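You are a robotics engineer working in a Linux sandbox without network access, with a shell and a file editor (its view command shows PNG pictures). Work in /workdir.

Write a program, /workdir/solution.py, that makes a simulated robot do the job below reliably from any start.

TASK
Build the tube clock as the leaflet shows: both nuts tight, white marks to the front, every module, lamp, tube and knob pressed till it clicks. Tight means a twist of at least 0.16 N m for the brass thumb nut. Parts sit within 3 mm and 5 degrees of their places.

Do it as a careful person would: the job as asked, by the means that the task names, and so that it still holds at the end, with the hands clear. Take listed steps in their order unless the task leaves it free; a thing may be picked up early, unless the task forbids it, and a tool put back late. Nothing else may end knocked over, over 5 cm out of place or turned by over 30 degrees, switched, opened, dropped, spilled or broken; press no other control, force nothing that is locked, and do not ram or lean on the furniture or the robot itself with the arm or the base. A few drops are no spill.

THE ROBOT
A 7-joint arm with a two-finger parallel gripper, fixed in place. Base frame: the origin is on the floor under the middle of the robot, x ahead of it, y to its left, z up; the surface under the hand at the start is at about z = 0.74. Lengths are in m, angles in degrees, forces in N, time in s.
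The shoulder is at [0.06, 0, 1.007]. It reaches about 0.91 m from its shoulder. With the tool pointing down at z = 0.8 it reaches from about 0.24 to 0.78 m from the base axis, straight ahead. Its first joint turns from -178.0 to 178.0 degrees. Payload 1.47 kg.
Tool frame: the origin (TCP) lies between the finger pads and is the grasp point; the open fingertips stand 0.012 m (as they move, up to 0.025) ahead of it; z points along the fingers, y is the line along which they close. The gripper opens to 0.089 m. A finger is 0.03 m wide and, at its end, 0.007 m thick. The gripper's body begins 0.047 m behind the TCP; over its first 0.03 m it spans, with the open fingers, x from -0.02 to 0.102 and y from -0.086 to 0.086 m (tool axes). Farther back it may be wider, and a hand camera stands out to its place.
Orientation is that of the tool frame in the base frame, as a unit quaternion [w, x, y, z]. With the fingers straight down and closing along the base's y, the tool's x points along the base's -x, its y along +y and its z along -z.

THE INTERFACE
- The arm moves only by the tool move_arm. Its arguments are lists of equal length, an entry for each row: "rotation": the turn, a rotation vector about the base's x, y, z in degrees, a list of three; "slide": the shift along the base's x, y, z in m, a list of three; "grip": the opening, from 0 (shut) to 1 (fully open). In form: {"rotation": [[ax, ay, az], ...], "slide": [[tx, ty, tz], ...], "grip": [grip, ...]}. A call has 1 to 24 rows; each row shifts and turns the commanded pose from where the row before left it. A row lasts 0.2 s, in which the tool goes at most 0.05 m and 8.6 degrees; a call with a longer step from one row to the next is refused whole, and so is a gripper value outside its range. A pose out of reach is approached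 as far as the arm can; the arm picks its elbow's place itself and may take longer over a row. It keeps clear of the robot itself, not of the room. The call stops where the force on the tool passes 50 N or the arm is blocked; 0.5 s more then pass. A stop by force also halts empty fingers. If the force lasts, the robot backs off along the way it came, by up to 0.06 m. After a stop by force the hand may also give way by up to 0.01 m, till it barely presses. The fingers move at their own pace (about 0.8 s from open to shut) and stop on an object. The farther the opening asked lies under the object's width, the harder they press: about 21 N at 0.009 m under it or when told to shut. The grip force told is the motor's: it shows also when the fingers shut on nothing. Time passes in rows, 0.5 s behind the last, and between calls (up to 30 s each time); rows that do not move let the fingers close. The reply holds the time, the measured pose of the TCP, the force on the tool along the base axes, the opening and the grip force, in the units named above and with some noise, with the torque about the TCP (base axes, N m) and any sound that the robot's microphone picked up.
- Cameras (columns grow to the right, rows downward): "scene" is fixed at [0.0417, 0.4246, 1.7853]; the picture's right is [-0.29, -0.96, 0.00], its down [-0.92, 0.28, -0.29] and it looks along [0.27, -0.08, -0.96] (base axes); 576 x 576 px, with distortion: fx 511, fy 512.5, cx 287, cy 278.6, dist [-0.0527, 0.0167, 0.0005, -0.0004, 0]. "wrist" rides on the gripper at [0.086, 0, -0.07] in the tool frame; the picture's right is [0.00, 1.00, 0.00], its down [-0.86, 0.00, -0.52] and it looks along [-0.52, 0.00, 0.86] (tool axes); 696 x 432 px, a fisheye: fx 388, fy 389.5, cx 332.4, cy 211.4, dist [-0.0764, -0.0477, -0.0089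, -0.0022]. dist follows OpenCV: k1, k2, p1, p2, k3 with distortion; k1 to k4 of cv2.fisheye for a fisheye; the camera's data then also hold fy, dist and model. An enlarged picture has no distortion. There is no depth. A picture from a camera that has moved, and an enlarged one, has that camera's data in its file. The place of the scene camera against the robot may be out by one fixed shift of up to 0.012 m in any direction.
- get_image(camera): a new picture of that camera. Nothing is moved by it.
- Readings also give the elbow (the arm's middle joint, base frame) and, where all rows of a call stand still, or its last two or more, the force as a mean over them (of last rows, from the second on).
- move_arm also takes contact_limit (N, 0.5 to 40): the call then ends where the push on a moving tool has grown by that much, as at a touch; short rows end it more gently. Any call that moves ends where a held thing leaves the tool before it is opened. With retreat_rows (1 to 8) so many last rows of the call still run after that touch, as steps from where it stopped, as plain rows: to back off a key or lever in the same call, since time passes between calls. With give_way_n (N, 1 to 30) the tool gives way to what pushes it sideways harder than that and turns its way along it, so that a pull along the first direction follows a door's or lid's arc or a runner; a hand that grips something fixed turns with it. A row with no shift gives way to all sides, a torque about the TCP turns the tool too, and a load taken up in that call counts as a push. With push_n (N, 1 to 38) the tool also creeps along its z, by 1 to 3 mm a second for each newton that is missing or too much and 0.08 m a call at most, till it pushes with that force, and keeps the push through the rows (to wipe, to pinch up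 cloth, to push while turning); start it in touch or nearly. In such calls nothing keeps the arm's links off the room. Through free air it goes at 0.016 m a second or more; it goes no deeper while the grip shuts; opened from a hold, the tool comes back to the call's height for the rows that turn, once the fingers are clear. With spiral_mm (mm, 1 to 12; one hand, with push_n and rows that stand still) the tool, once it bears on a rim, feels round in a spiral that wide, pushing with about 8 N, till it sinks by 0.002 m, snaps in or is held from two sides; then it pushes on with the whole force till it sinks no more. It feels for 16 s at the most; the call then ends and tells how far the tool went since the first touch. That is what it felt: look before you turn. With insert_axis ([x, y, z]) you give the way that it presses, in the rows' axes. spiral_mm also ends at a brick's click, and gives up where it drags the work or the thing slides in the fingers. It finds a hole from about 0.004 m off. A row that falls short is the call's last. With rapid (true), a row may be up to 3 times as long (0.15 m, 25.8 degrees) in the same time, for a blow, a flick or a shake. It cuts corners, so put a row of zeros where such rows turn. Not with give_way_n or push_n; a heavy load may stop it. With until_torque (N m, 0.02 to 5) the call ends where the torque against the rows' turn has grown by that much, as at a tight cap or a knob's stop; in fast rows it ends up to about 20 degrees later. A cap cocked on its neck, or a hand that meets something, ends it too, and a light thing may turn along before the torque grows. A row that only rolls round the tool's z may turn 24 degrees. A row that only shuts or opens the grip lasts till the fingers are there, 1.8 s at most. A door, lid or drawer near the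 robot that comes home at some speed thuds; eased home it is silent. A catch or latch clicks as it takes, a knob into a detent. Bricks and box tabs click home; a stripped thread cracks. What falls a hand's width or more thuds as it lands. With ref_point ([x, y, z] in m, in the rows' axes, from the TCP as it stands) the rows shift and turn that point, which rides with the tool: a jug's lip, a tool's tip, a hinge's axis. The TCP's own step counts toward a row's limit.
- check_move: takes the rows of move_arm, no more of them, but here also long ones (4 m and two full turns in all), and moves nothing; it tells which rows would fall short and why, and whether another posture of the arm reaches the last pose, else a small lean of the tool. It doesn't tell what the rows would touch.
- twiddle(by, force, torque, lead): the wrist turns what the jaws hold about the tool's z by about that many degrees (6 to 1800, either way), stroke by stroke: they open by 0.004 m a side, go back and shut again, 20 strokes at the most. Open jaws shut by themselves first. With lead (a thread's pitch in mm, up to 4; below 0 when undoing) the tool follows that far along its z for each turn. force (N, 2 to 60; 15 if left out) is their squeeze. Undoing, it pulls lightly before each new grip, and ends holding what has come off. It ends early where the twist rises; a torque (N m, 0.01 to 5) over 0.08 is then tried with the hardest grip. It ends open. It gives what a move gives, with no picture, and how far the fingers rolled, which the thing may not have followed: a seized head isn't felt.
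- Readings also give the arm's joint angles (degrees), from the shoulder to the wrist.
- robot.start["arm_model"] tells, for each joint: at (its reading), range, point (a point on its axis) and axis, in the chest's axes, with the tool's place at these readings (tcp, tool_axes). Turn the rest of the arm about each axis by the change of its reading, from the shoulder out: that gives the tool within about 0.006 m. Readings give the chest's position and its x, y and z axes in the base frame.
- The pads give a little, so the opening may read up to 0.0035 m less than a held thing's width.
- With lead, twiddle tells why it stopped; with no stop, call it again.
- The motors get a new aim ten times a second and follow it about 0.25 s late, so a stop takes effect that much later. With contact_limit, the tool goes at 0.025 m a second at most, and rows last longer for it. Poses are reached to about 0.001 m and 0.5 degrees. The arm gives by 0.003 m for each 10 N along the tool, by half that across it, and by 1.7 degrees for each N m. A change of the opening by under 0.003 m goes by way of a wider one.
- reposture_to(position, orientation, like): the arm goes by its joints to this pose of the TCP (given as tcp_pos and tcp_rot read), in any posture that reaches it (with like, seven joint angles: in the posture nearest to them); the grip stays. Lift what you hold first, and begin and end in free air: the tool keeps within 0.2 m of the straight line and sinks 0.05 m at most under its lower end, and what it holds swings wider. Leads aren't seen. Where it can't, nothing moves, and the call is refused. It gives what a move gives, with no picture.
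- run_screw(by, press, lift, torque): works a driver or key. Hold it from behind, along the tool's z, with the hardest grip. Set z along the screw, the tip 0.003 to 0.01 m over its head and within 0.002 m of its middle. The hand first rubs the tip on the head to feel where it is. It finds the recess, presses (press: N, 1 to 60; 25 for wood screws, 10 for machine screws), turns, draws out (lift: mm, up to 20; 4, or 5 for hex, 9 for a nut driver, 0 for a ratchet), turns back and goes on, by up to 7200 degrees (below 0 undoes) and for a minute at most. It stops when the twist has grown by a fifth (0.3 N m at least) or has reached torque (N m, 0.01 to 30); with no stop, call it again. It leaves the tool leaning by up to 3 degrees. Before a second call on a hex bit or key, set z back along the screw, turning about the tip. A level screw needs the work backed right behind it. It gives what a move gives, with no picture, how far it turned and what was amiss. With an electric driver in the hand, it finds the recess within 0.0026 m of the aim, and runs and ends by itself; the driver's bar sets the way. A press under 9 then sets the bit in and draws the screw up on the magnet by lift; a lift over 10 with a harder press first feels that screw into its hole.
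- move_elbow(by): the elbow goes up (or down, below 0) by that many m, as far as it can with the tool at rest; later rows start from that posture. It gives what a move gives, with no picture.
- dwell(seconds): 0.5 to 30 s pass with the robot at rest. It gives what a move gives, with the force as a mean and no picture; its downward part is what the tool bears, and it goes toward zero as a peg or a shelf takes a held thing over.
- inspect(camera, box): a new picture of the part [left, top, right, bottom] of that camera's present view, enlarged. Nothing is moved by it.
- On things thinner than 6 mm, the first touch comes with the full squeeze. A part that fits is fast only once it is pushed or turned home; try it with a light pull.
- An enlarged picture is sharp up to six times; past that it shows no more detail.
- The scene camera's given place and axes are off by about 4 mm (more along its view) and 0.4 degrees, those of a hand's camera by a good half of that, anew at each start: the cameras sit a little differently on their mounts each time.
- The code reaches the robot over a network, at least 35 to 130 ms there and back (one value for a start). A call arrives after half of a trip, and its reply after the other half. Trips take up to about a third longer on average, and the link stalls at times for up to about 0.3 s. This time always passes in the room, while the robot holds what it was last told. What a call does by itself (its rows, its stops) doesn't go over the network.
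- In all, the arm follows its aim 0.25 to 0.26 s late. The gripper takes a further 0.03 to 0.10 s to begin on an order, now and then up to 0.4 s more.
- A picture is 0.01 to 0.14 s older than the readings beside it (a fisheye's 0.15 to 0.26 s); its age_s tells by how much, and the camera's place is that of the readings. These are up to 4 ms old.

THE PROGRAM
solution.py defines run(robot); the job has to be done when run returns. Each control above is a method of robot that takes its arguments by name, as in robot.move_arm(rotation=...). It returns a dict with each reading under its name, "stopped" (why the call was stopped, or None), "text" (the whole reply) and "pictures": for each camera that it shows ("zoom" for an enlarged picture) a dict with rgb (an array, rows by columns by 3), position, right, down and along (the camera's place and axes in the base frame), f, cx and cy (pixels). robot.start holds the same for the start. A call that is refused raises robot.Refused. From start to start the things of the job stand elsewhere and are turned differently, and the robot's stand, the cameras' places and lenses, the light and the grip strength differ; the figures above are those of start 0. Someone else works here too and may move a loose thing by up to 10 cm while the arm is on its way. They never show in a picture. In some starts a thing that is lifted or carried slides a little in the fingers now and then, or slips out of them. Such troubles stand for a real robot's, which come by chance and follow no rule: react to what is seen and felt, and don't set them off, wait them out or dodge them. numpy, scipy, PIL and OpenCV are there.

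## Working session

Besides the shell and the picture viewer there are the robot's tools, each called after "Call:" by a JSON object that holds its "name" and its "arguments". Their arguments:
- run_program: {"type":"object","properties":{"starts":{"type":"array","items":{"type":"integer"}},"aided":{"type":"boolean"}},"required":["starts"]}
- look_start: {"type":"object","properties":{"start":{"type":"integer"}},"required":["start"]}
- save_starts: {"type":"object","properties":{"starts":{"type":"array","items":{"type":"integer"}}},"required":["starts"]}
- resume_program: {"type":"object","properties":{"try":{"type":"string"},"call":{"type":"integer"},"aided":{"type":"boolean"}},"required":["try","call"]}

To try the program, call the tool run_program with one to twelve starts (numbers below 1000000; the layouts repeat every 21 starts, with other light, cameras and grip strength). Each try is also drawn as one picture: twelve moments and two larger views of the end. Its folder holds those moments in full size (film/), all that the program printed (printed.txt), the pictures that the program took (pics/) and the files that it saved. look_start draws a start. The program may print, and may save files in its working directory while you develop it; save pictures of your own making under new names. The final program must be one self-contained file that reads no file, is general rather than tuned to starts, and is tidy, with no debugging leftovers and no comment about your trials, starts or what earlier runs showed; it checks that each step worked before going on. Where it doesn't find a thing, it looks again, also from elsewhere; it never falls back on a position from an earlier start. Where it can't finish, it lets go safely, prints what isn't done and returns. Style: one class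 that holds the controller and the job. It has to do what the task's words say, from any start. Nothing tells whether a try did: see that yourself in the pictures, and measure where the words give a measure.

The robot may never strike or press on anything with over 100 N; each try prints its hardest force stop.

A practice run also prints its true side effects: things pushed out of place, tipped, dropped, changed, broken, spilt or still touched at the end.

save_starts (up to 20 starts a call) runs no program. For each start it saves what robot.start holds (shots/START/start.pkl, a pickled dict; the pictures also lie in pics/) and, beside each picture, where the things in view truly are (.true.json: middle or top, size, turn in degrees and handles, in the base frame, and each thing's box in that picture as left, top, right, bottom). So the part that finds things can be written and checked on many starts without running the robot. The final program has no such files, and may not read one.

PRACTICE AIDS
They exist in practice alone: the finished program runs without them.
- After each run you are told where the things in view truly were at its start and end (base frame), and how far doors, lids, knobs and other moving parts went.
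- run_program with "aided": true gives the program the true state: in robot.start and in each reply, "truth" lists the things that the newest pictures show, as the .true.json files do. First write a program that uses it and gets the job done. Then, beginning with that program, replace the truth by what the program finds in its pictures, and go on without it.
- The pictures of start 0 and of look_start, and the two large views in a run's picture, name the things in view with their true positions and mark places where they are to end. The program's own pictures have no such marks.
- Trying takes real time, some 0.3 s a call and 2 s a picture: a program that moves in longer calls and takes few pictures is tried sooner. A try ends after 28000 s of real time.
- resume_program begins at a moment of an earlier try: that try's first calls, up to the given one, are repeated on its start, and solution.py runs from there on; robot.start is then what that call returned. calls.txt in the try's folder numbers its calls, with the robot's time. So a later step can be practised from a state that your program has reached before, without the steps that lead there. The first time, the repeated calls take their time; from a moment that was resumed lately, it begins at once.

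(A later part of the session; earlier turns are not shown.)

```bash
cd /workdir; cat src/p3_fit.py src/dev_tail.py src/dev_exp.py; cat tmp/ed.py tmp/ld.py tmp/lg.sh tmp/pl1.py
```

```text
# ---------------------------------------------------------------------------
# Reliefs: the height of what stands on the table, in cells of 1 mm.
# ---------------------------------------------------------------------------
RELIEF_CORNER, RELIEF_SIZE = np.array([-640, -400]), np.array([1281, 841])
CELLS = np.dstack(np.mgrid[:RELIEF_SIZE[0], :RELIEF_SIZE[1]]) + RELIEF_CORNER


def cell_of(points):
    return np.clip((points[..., :2] - RELIEF_CORNER + 0.5).astype(int), 0, RELIEF_SIZE - 1)


def height_under(relief, points):
    cell = cell_of(points)
    return relief[cell[..., 0], cell[..., 1]]


def with_solids(relief, solids, T=np.eye(4)):
    relief = relief.copy()
    for body in solids:
        planes, cells = body.planes @ inv(T) + (0, 0, 1e-9, 0), cell_of(apply(T, body.corners))
        box = tuple(slice(low, high + 1) for low, high in zip(cells.min(0), cells.max(0)))
        z = -(CELLS[box] @ planes[:, :2].T + planes[:, 3]) / planes[:, 2]
        top, bottom = z[..., planes[:, 2] > 0].min(-1), z[..., planes[:, 2] < 0].max(-1)
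        relief[box] = np.where(top >= bottom, np.maximum(top, relief[box]), relief[box])
    return relief


def widened(relief, margin):
    """Lets what is high grow sideways by the margin, or shrink if that is below 0."""
    disc = cv2.getStructuringElement(cv2.MORPH_ELLIPSE, (2 * abs(margin) + 1, 2 * abs(margin) + 1))
    return (cv2.dilate if margin > 0 else cv2.erode)(relief, disc)


def headroom(relief, points, poses):
    """How far the points, put at each pose, could sink before they touch the relief."""
    points = apply(poses, points)
    return (points[..., 2] - height_under(relief, points)).min(-1)


FLOOR = with_solids(np.full(RELIEF_SIZE, TABLE, np.float32), [MAT_SLAB])
BARE_KIT = with_solids(FLOOR, FIXTURES.solids)


# ---------------------------------------------------------------------------
# Fitting shapes to the edges in pictures. A view has image, f, centre, camera
# (its pose) and hand (the fingers that may hide things, as a shape and a pose).
# ---------------------------------------------------------------------------
def project(view, points, T=np.eye(4)):
    """Pixels of points that are given in the frame T."""
    p = apply(inv(view.camera) @ T, points)
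    return view.centre + view.f * p[..., :2] / np.maximum(p[..., 2:], 1.0)


def sample(image, pixels, border=cv2.BORDER_REPLICATE):
    flat = pixels.reshape(-1, 2).astype(np.float32)
    grid = np.vstack([flat, np.zeros((-len(flat) % 512 or 512, 2), np.float32)]).reshape(-1, 512, 2)
    values = cv2.remap(image, grid, None, cv2.INTER_LINEAR, borderMode=border)
    return values.reshape(-1, *image.shape[2:])[:len(flat)].reshape(*pixels.shape[:-1], *image.shape[2:])


def in_frame(view, points):
    pixels = project(view, points)
    return np.all((pixels > 3) & (pixels < np.array(view.image.shape[1::-1]) - 4), axis=-1)


def in_sight(view, points, others=()):
    """Which points lie in the picture and behind neither the hand nor the other (shape, pose) pairs."""
    seen = in_frame(view, points)
    for form, T in [*others, *view.hand]:
        if seen.any():
            seen[seen] = ~hidden(form.solids, apply(inv(T), view.camera[:3, 3]), apply(inv(T), points[seen]))
    return seen


def edge_samples(view, form, T, others=()):
    """The shape's visible edge points (own frame), with their pixels and normals in the picture."""
    points, tangents = contour(form, apply(inv(T), view.camera[:3, 3]))
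    seen = in_sight(view, apply(T, points), others)
    points, tangents = points[seen], tangents[seen]
    pixels = project(view, points, T)
    along = unit(project(view, points + 0.1 * tangents, T) - pixels)
    return points, pixels, along[:, ::-1] * (-1, 1)


def edge_matches(view, form, T, span, others=()):
    """Looks across each model edge, up to span mm, for the picture's edge."""
    points, pixels, normals = edge_samples(view, form, T, others)
    scale = view.f / length(apply(T, points) - view.camera[:3, 3])
    reach = int(np.ceil(max(span * scale.mean(), 2.0))) + 2 if len(points) else 3
    steps = np.arange(-reach - 1, reach + 2.0)
    sideways = normals[:, ::-1] * (1, -1)
    profile = np.mean([sample(view.image, (pixels + k * sideways)[:, None] + steps[:, None] * normals[:, None])
                       for k in (-2, 0, 2)], axis=0)
    slope = length(profile[:, 2:] - profile[:, :-2])
    contrast = slope / (25 + np.maximum(profile[:, 2:], profile[:, :-2]).mean(2))
    peak = (slope[:, 1:-1] >= slope[:, :-2]) & (slope[:, 1:-1] > slope[:, 2:])
    offsets = steps[2:-2]
    strength = peak * contrast[:, 1:-1] ** 2 / (contrast[:, 1:-1] ** 2 + 0.09 ** 2)
    best = np.argmax(strength * np.exp(-(offsets / reach) ** 2), axis=1)
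    row = np.arange(len(points))
    before, top, after = (slope[row, best + k] for k in range(3))
    offset = offsets[best] + np.clip(0.5 * (before - after) / (before - 2 * top + after - 1e-6), -0.5, 0.5)
    return Record(points=points, normals=normals, pixels=pixels + offset[:, None] * normals,
                  weight=strength[row, best], scale=scale, miss=offset / scale)


def misses(view, match, T):
    return np.sum((project(view, match.points, T) - match.pixels) * match.normals, axis=1) / match.scale


def solve(residual, weight, x, stiffness, width):
    """Robust Gauss-Newton steps; stiffness draws x toward zero."""
    for _ in range(4):
        r = residual(x)
        J = np.stack([residual(x + 0.01 * e) - r for e in np.eye(len(x))], axis=1) / 0.01
        w = weight / (1 + (r / width) ** 2) ** 2
        x = x - np.linalg.solve(J.T @ (w[:, None] * J) + np.diag(stiffness), J.T @ (w * r) + stiffness * x)
    return x


def fit(views, form, T, frame, stiffness, others=(), spans=(2.5, 1.5, 0.8, 0.5)):
    """Shifts and turns the pose T, along and about the frame's axes, till the shape's edges lie on the pictures'."""
    def place(x):
        return frame @ nudge(x) @ inv(frame) @ T

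    def residual(x):
        there = place(x)
        return np.concatenate([misses(view, match, there) for view, match in zip(views, matches)])

    x = np.zeros(6)
    for span in spans:
        matches = [edge_matches(view, form, place(x), span, others) for view in views]
        x = solve(residual, np.concatenate([match.weight for match in matches]), x, np.array(stiffness), 0.6 * span)
    return place(x)


def edge_support(views, form, T, others=(), slack=0.45):
    """The share of the shape's visible edges that the pictures bear out."""
    matches = [edge_matches(view, form, T, 2 * slack, others) for view in views]
    votes = np.concatenate([m.weight * np.exp(-(m.miss / np.maximum(slack, 1.2 / m.scale)) ** 2) for m in matches])
    return votes.sum() / max(len(votes), 40)


# ===== DEV =====
import pickle, time, os, traceback, glob
MAX_TROUBLES = 5
STOP_AFTER = None
np.set_printoptions(precision=1, suppress=True, linewidth=200)
Base = ClockBuilder
def pf(kind, T): return '%s %s tilt %.0f yaw %.0f' % (kind, middle_of(PARTS[kind], T), tilt_of(T), heading(T[:3, 0]))
class ClockBuilder(Base):
    def __init__(self, robot):
        self.ncall = 0; self.nview = 0; self.logf = open('log.txt', 'a'); self.t0 = time.time()
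        if robot.start['clock'] < 1: super().__init__(robot)
        else:
            states = [pickle.load(open(f, 'rb')) for f in glob.glob('/workdir/tmp/resume*.pk')]
            vars(self).update(min(states, key=lambda s: length((s['kit'] @ s['aim'])[:3, 3] - 1000 * np.array(robot.start['tcp_pos'])))); self.robot, self.reply = robot, robot.start
            self.clutter = np.maximum(clutter_of(FLOOR > TABLE), 50)
            if self.bare is not None:
                if self.bare.ndim == 1: self.bare = np.unpackbits(self.bare)[:FLOOR.size].reshape(FLOOR.shape) > 0
                self.note_clutter()
        self.troubles = 0
    def log(self, *a): print('%4d %5.0f' % (self.ncall, self.reply['clock']), *a, file=self.logf, flush=True)
    def checkpoint(self):
        d = {k: v for k, v in vars(self).items() if k not in ('robot', 'logf', 'reply', 't0', 'clutter')}
        if d['bare'] is not None: d['bare'] = np.packbits(d['bare'])
        pickle.dump(d, open('state_%d.pk' % self.ncall, 'wb'))
    def call(self, control, **kw):
        self.ncall += 1
        try: return super().call(control, **kw)
        finally:
            r = self.reply; T = self.tool(); opt = {k: v for k, v in kw.items() if k not in ('rotation', 'slide', 'grip', 'insert_axis')}
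            extra = {k[:30]: str(v)[:90] for k, v in r.items() if k not in ('stopped', 'text', 'clock', 'tcp_pos', 'tcp_rot', 'wrist_force', 'ft_torque', 'width', 'grip_force', 'joint angles', 'elbow', 'chest position', 'chest axes', 'pictures', 'truth', 'mean force') and not k.startswith('joints allow') and not k.startswith('stopped in')}
            self.log('   .', control[:6], len(kw.get('slide', [])), opt or '', T[:3, 3], 'lean %.0f' % lean_of(T), 'F', np.array(r['wrist_force']) @ self.kit[:3, :3], 'Mz %.2f' % r['ft_torque'][2], 'w %.1f' % self.width(), 'q', np.round(r['joint angles']).astype(int), (r['stopped'] or '')[:75], extra or '',
                     ('part %s' % self.carried()[:3, 3]) if self.held else '')
    def look(self, point, size, without=None):
        self.ncall += 1; real = self.robot.inspect; got = {}
        class R:
            def inspect(_, **k): got['r'] = real(**k); return got['r']
        keep, self.robot = self.robot, R()
        try: v = super().look(point, size, without)
        finally: self.robot = keep
        v.name = self.ncall; self.truth = got['r'].get('truth', [])
        pickle.dump(dict(f=v.f, centre=v.centre, distance=v.distance, told=v.told, mount=v.mount, camera=v.camera, width=self.width(), tool=v.hand[0][1], mat=self.mat, kit=self.kit, eye=self.eye, point=point,
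                         things=[(t.kind, t.T, t is without) for t in self.things], held=self.held and (self.held.kind, self.carried()), truth=self.truth), open('view_%d.pk' % self.ncall, 'wb'))
        near = sorted(self.truth, key=lambda t: length(apply(inv(self.kit), 1000 * np.array(t['centre'])) - point))[:1] if size < 380 and size != 300 else []
        self.log('  look', np.array(point), size.__round__(), *['TRUE %s %s tilt %s' % (t['name'], apply(inv(self.kit), 1000 * np.array(t['centre'])), t['tilt']) for t in near])
        return v
    def locate_clock(self):
        super().locate_clock(); self.log('KIT', self.kit[:3, 3], '%.2f' % heading(self.kit[:3, 0]), 'eye', self.eye[:3, 3], turn_of(self.eye) * 10, 'mat', self.mat * 100); self.checkpoint()
    def add(self, find, views):
        self.log(' ADD', pf(find.kind, find.T), 'sup %.2f mark %.2f' % (find.support, find.mark)); super().add(find, views)
    def examine(self, thing):
        self.log(' EXAMINE', pf(thing.kind, thing.T)); v = super().examine(thing)
        self.log(' SEEN' if v else ' NOT SEEN', pf(thing.kind, thing.T), 'sup %.2f mark %.2f views %d' % (getattr(thing, 'support', 0), getattr(thing, 'mark', 0), len(v or []))); return v
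    def plan(self, thing, *a):
        t = time.process_time(); m = super().plan(thing, *a)
        if m: G = thing.T @ m.grasp; H = m.target @ m.grasp
        self.log(' PLAN %.1fs' % (time.process_time() - t), *(['cost %.2f w %.0f gap %.1f' % (m.cost, m.grip.width, m.gap), 'tip', apply(m.grasp, finger_reach(m.grip.width) * Z), 'lean %.0f -> %.0f cam %.0f -> %.0f' % (lean_of(G), lean_of(H), heading(G[:3, 0]), heading(H[:3, 0])), 'to', pf(thing.kind, m.target)] if m else ['none'])); return m
    def pick(self, thing, *a):
        super().pick(thing, *a); self.log(' PICKED', pf(thing.kind, thing.T))
    def check_hold(self):
        super().check_hold(); T, fits, sup, pads = SLID_LOG[-1]
        self.log(' HOLD', pf(self.held.kind, T), 'sup', np.array(sup) * 100, *[np.r_[(inv(pads) @ F @ inv(T) @ pads)[[0, 2], 3], turn_of(inv(pads) @ F @ inv(T) @ pads)[1]] for F in fits], '=>', pf(self.held.kind, self.carried()))
    def attempt(self, thing, seat=None):
        self.checkpoint(); self.log('ATTEMPT', thing.kind, None if seat is None else seat[:3, 3], 'real %.0f' % (time.time() - self.t0)); ok = super().attempt(thing, seat); self.log('RESULT', ok)
        if self.troubles >= MAX_TROUBLES: raise Trouble('dev: too many troubles')
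        return ok
    def recover(self):
        self.troubles += 1; self.log('RECOVER', traceback.format_exc().strip().split('\n')[-1].split('Trouble')[-1]); super().recover()
    def build(self):
        if self.bare is None:
            if self.mat is None: self.locate_clock()
            self.survey()
        if STOP_AFTER == 'survey': return self.checkpoint()
        self.tidy()
        for kind, seats in SEATS.items():
            for seat in seats:
                if not any(t.done and t.kind == kind and length((t.T - seat)[:3, 3]) < 3 for t in self.things): self.install(kind, seat)
        self.checkpoint()
Logged = ClockBuilder
class ClockBuilder(Logged):
    def tr(self, name, p):
        self.look(p, 60)
        ts = [t for t in self.truth if name in t['name']]
        if ts:
            t = min(ts, key=lambda t: length(apply(inv(self.kit), 1000 * np.array(t['centre'])) - p)); self.log('TR', t['centre'], t['yaw'], t['tilt'], t['foot_top_z'])
    def build(self):
        if sum(t.done for t in self.things) == 0: self.modules()
        else: self.nuts()
    def modules(self):
        for kind, yaws, w in (('red module', (0, 90), 18), ('blue module', (90, 50, 0), 22.7), ('yellow module', (0,), 16)):
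            th = self.loose(kind)[0]; self.examine(th)
            for yaw in yaws:
                G = pose(th.T[:3, 3] + (0, 0, 10.2 + finger_reach(w))) @ turn(Z, yaw) @ DOWN
                self.opening = w + 16; self.travel(moved(G, 30 * Z)); self.move(G, 5, contact_limit=4); self.grip(0)
                self.move(moved(G, 3 * Z), 2, rest=2, contact_limit=10); self.tr(kind.split()[0], th.T[:3, 3] + 12 * Z)
                self.move(moved(G, 0.5 * Z), 2, contact_limit=4); self.grip(w + 16); self.move(moved(G, 30 * Z))
    def nuts(self):
        th = min(self.loose('nut'), key=lambda t: t.T[0, 3]); views = self.examine(th); seat = SEATS['nut'][0]
        move = self.plan_to_seat(th, seat); self.pick(th, views, move); self.lift()
        seat = move.target; seat = seat @ turn(Z, posture(seat @ self.held.grasp, self.shoulder()).last + 130)
        self.bring(seat); self.push(3, self.aim @ turn(Z, np.arange(1, 12) * 20.0)); p = np.array([-152, 0, 55.])
        self.held = None; self.tr('nut', p)
        for k in range(3):
            self.grip(34); self.follow([*(self.aim @ turn(Z, np.arange(1, 11) * -22.0))]); self.tr('nut', p)
            self.grip(0); self.follow([*(self.aim @ shift(z=0) @ pose(np.outer(np.arange(1, 11) * 0.061, Z)) @ turn(Z, np.arange(1, 11) * 22.0))], until_torque=0.15); self.tr('nut', p)
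        for k in range(6):
            self.call('twiddle', by=300, force=20, torque=0.25, lead=1.0); self.aim, self.opening = self.tool(), self.width(); self.log(self.reply['text'][-400:].replace('\n', ' | ') if k == 0 else ''); self.tr('nut', p)
            if self.reply['stopped']: break
        self.move(moved(self.aim, 40 * Z))
def sub(f,a,b):
    s=open('/workdir/src/'+f).read(); assert s.count(a)==1,(f,a,s.count(a)); open('/workdir/src/'+f,'w').write(s.replace(a,b))
def span(f,a,b,new):
    s=open('/workdir/src/'+f).read(); assert s.count(a)==1,(f,a,s.count(a)); i=s.index(a); j=s.index(b,i+1) if b else len(s)
    open('/workdir/src/'+f,'w').write(s[:i]+new+s[j:])
import sys,time,pickle,os,glob; sys.path.insert(0,'/workdir')
os.chdir('/workdir/tmp')
from solution import *
def load(run,n):
    b=Base.__new__(Base); vars(b).update(pickle.load(open(f'/workdir/runs/{run}/state_{n}.pk','rb')))
    b.reply={'chest position':np.array([0,0,1.007])}
    if b.bare is not None:
        if b.bare.ndim==1: b.bare=np.unpackbits(b.bare)[:FLOOR.size].reshape(FLOOR.shape)>0
        b.note_clutter()
    return b
def relief_pic(b,rel=None,box=(-640,640,-400,440),s=1):
    rel=b.relief() if rel is None else rel
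    im=cv2.applyColorMap(np.uint8(np.clip((rel+12)/150,0,1)**0.6*255),cv2.COLORMAP_TURBO)
    im=im[box[0]+640:box[1]+640,box[2]+400:box[3]+400].transpose(1,0,2)[::-1]
    im=cv2.resize(im,None,fx=s,fy=s,interpolation=cv2.INTER_NEAREST).copy()
    for x in range(-600,601,100): cv2.putText(im,str(x),(int((x-box[0])*s)-12,12),0,.4,(255,255,255),1)
    for y in range(-400,401,100): cv2.putText(im,str(y),(0,int((box[3]-y)*s)+3),0,.4,(255,255,255),1)
    return im
def loadview(run,n,b=None):
    d=pickle.load(open(f'/workdir/runs/{run}/view_{n}.pk','rb'))
    ns=sorted(int(p.split('_')[-1][:-3]) for p in glob.glob(f'/workdir/runs/{run}/view_*.pk'))
    fs=sorted(glob.glob(f'/workdir/runs/{run}/pics/*_zoom.png'),key=lambda p:int(os.path.basename(p).split('_')[0]))
    f=fs[ns.index(n)-len(ns)]
    rgb=cv2.imread(f)[:,:,::-1].copy()
    v=Record(rgb=rgb,image=cv2.GaussianBlur(np.float32(rgb),(0,0),1),name=str(n),**d)
    v.hand=[(fingers(round(d['width']),round(d['width'])),d['tool'])]
    draw_maps(v,d['mat']); cover(v,[(PARTS[k],T) for k,T,w in d['things'] if not w])
    v.others=[(FIXTURES,np.eye(4))]+[(PARTS[k],T) for k,T,w in d['things'] if not w]
    return v
def overlay(v,items,size=450,crop=True,g=0.7,flip=True,pad=1.15):
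    P=np.vstack([edge_samples(v,f,T)[1] for f,T in items]+[np.zeros((0,2))])
    im=(255*(v.rgb[:,:,::-1]/255.)**g).astype('u1')
    if crop and len(P): lo,hi=P.min(0),P.max(0); c=(lo+hi)/2; h=(hi-lo).max()/2*pad+5
    else: c=np.array([348,348.]); h=348
    s=size/2/h; M=np.array([[s,0,size/2-s*c[0]],[0,s,size/2-s*c[1]]])
    if flip: M=np.array([[-s,0,size/2+s*c[0]],[0,-s,size/2+s*c[1]]])
    im=cv2.warpAffine(im,M,(size,size),flags=cv2.INTER_CUBIC)
    for p in P@M[:,:2].T+M[:,2]: cv2.circle(im,(int(p[0]*16),int(p[1]*16)),12,(255,0,255),-1,cv2.LINE_AA,4)
    cv2.putText(im,v.name,(4,14),0,.5,(0,255,0),1); return im
def sheet(ims,cols,out='/workdir/tmp/a.png'):
    ims=list(ims)
    while len(ims)%cols: ims.append(ims[0]*0)
    cv2.imwrite(out,np.vstack([np.hstack(ims[i:i+cols]) for i in range(0,len(ims),cols)]))
def rect(v,O,U,W,lo,hi,s,st=2,g=0.6):
    x,y=np.meshgrid(np.arange(lo[0],hi[0],1/s),np.arange(hi[1],lo[1],-1/s))
    uv=project(v,np.array(O)+x[...,None]*U+y[...,None]*W).astype('f4')
    im=cv2.remap(v.rgb,uv[...,0],uv[...,1],cv2.INTER_CUBIC)[:,:,::-1]; im=(255*(im/255.)**g).astype('u1'); o=im.copy()
    for a in range(-500,500,st):
        x=int(round((a-lo[0])*s)); y=int(round((hi[1]-a)*s))
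        cv2.line(o,(x,0),(x,2000),(0,255,0),1); cv2.line(o,(0,y),(2000,y),(0,255,0),1)
    im=cv2.addWeighted(im,.82,o,.18,0)
    for a in range(-500,500,st*2):
        x=int(round((a-lo[0])*s)); y=int(round((hi[1]-a)*s))
        cv2.putText(im,str(a),(x-8,10),0,.38,(255,0,255),1); cv2.putText(im,str(a),(0,y+3),0,.38,(255,0,255),1)
    return im
def pack(ims,out='/workdir/tmp/a.png'):
    H=max(i.shape[0] for i in ims); cv2.imwrite(out,np.hstack([np.pad(i,((0,H-i.shape[0]),(0,4),(0,0))) for i in ims]))
def sharpness(views,form,T):
    s=[]
    for v in views:
        _,p,n=edge_samples(v,form,T,v.others)
        a,b=sample(v.image,p+1.2*n),sample(v.image,p-1.2*n)
        c=np.linalg.norm(a-b,axis=1)/(40+np.maximum(a,b).mean(1)); s.append(np.sqrt(c+0.01))
    return np.concatenate(s).mean()
def tune(build,par,sets,rounds=(0.5,0.2,0.1),fixed=(),stiff=(.3,.3,1e4,1e5,1e5,.02)):
    """sets: list of [views,T]"""
    par=dict(par)
    for st in rounds:
        form=build(**par)
        for s in sets: s[1]=fit(s[0],form,s[1],pose(s[1][:3,3]),stiff,s[0][0].others,(max(2.5*st,.5),0.5))
        for k in par:
            if k in fixed: continue
            sc=[]
            for j in range(-3,4):
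                form=build(**{**par,k:par[k]+st*j}); sc.append(np.mean([sharpness(V,form,T) for V,T in sets]))
            par[k]=round(par[k]+st*(np.argmax(sc)-3),2)
    return {k:float(v) for k,v in par.items()}
#!/bin/bash
# lg.sh run from to [all]
awk -v a=$2 -v b=$3 '$1>=a && $1<=b' /workdir/runs/$1/log.txt | { if [ -z "$4" ]; then grep -v '^ *[0-9]* *[0-9]*    \.' ; else grep -v move_e | { if [ "$4" = q ]; then cat; else sed 's/ q \[[^]]*\]//'; fi; }; fi; } | sed -e 's/stopped in row \([0-9]*\): the force on the tool changed by as much as was asked[^[]* part/TOUCH\1 part/' -e "s/'contact_limit': /cl/" -e 's/  */ /g' | cut -c1-230
import sys,time,pickle; sys.path.insert(0,'/workdir')
import os; os.chdir('/workdir/tmp')
from solution import *
class R: pass
r=R(); r.start=pickle.load(open('/workdir/shots/12/start.pkl','rb'))
print(r.start.keys())
b=Base(r)
t=time.time(); b.shift_frame(find_mat(r.start['pictures']['scene'])); print(b.kit[:3,3],heading(b.kit[:3,0]),b.shoulder(),time.time()-t)
def TH(kind,T): return Record(kind=kind,T=T,done=False)
b.things=[TH(k,T) for k,v in HOLDERS.items() for T in v]+[TH('nut',shift(x,-107,0)) for x in (250,310)]+[TH('spacer',shift(x,-107,0)) for x in (-250,-310)]+[TH('knob',shift(x,108,0)) for x in (325,380)]
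b.clutter=np.full(RELIEF_SIZE,TABLE,np.float32)
for kind,seats in SEATS.items():
    for seat in seats:
        thing=min(b.loose(kind),key=lambda thing: length((thing.T - seat)[:2, 3]))
        t=time.time(); m=b.plan_to_seat(thing,seat)
        if m:
            G = thing.T @ m.grasp; H = m.target @ m.grasp
            print('%.1fs'%(time.time()-t),kind,'cost %.2f w %.0f gap %.1f' % (m.cost, m.grip.width, m.gap), 'tip', apply(m.grasp, finger_reach(m.grip.width) * Z), 'lean %.0f -> %.0f cam %.0f -> %.0f' % (lean_of(G), lean_of(H), heading(G[:3, 0]), heading(H[:3, 0])), 'last %.0f %.0f'%(posture(G,b.shoulder()).last,posture(H,b.shoulder()).last))
        else: print('%.1fs'%(time.time()-t),kind,'NONE')
        thing.T=seat; thing.done=True
```

View /workdir/tmp/a.png

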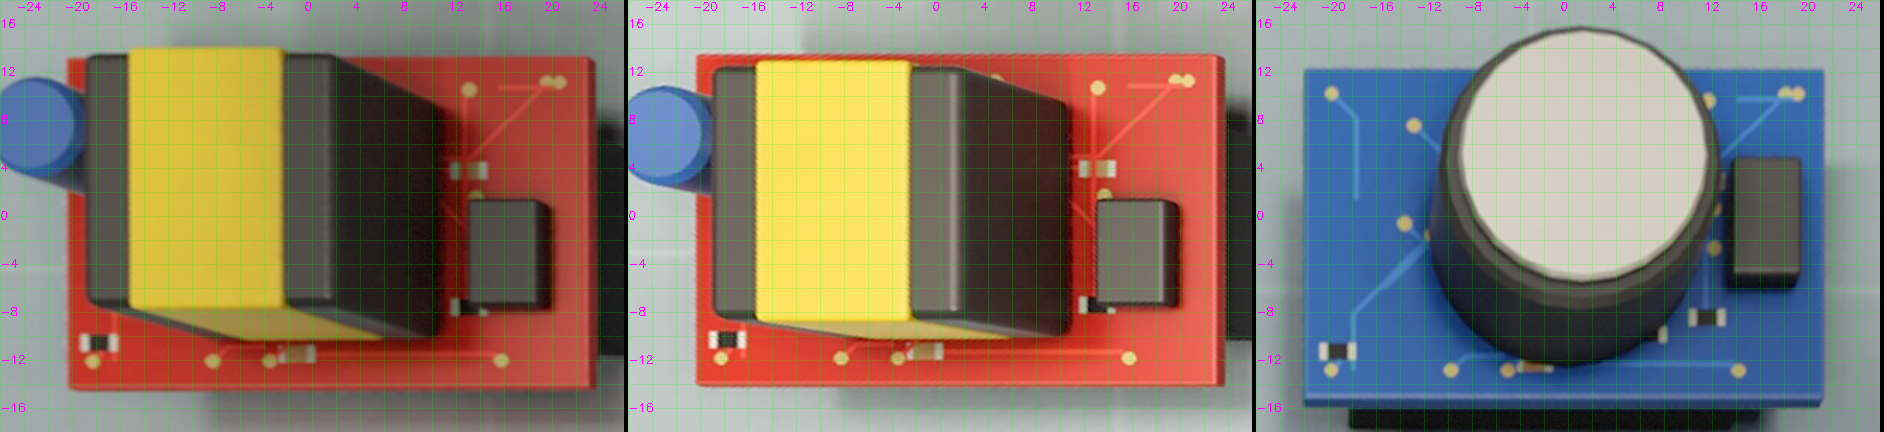

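```bash
cd /workdir; ls runs | tr '\n' ' '; echo; ls tmp | tr '\n' ' ' | cut -c1-1500; echo; ls pics | head; ls start0/pics
```

```text
002_start1 004_start7 005_start7 006_start8 008_start12 009_start15 010_start1 010_start15 010_start2 010_start20 011_start12 012_start25 012_start4 012_start46 013_start12 014_start0 014_start12 014_start4 014_start9 015_start12 016_start0 017_start12 018_start0 
a.png b.png base.py c3.py cal0.py cal1.py cal12.pkl cal15.pkl col.py col2.py col3.py d12.npy d15.npy dev.py e1.py e2.py e3.py ed.py head.py ld.py lg.sh look.py m0.png m1.png m1.py m15.png m2.png m2.py m20.png m3.png m3.py m4.py m5.py mm.py mont.py o1.py o1.txt o15.txt o2.py o2.txt o20.txt o3.py pl1.py q.py resume1.pk resume2.pk sc.py t1.py t2.py t3.py t4.py tab.py tab2.py top.log v0.py v1.py x0.py x1.py x2.py 

000_scene.json
000_scene.png
000_wrist.json
000_wrist.png
```

```bash
cd /workdir; for r in 002_start1 004_start7 005_start7 006_start8; do echo $r; ls runs/$r/pics | grep png | tr '\n' ' ' | cut -c1-600; echo; done; cat tmp/mont.py | head -20
```

```text
002_start1
000_scene.png 000_wrist.png 

004_start7
000_scene.png 000_wrist.png 001_zoom.png 003_wrist.png 004_zoom.png 006_wrist.png 009_wrist.png 

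005_start7
000_scene.png 000_wrist.png 002_zoom.png 003_zoom.png 004_zoom.png 005_zoom.png 007_zoom.png 010_zoom.png 013_zoom.png 016_zoom.png 018_zoom.png 020_zoom.png 023_zoom.png 025_zoom.png 027_zoom.png 029_zoom.png 032_zoom.png 034_zoom.png 037_zoom.png 039_zoom.png 

006_start8
000_scene.png 000_wrist.png 003_zoom.png 004_zoom.png 006_zoom.png 007_zoom.png 010_zoom.png 011_zoom.png 013_zoom.png 014_zoom.png 016_zoom.png 017_zoom.png 018_zoom.png 021_zoom.png 022_zoom.png 023_zoom.png 025_zoom.png 

import pickle, numpy as np, cv2
for g,(a,b) in enumerate([(0,6),(6,12),(12,18),(18,21)]):
    ims=[]
    for i in range(a,b):
        s=pickle.load(open(f'shots/{i}/start.pkl','rb'))
        im=s['pictures']['scene']['rgb'][:,:,::-1].copy()
        cv2.putText(im,str(i),(5,25),0,0.9,(0,255,0),2)
        ims.append(im)
        print(i,s['tcp_pos'],s['joint angles'],s['pictures']['scene']['position'], s['pictures']['scene']['f'], s['pictures']['wrist']['f'],s['pictures']['wrist']['rgb'].shape, s['chest position'])
    while len(ims)<6: ims.append(ims[0]*0)
    cv2.imwrite(f'tmp/m{g}.png',np.vstack([np.hstack(ims[:3]),np.hstack(ims[3:])]))
```

```bash
cd /workdir; python -c "
import cv2,glob,numpy as np
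fs=sorted(glob.glob('runs/005_start7/pics/*_zoom.png'))[:6]
ims=[cv2.resize(cv2.imread(f),(640,480)) for f in fs]
for im,f in zip(ims,fs): cv2.putText(im,f[-12:],(5,20),0,.6,(0,255,0),2)
cv2.imwrite('tmp/a.png',np.vstack([np.hstack(ims[:3]),np.hstack(ims[3:])]))"
```

```text
(no output)
```

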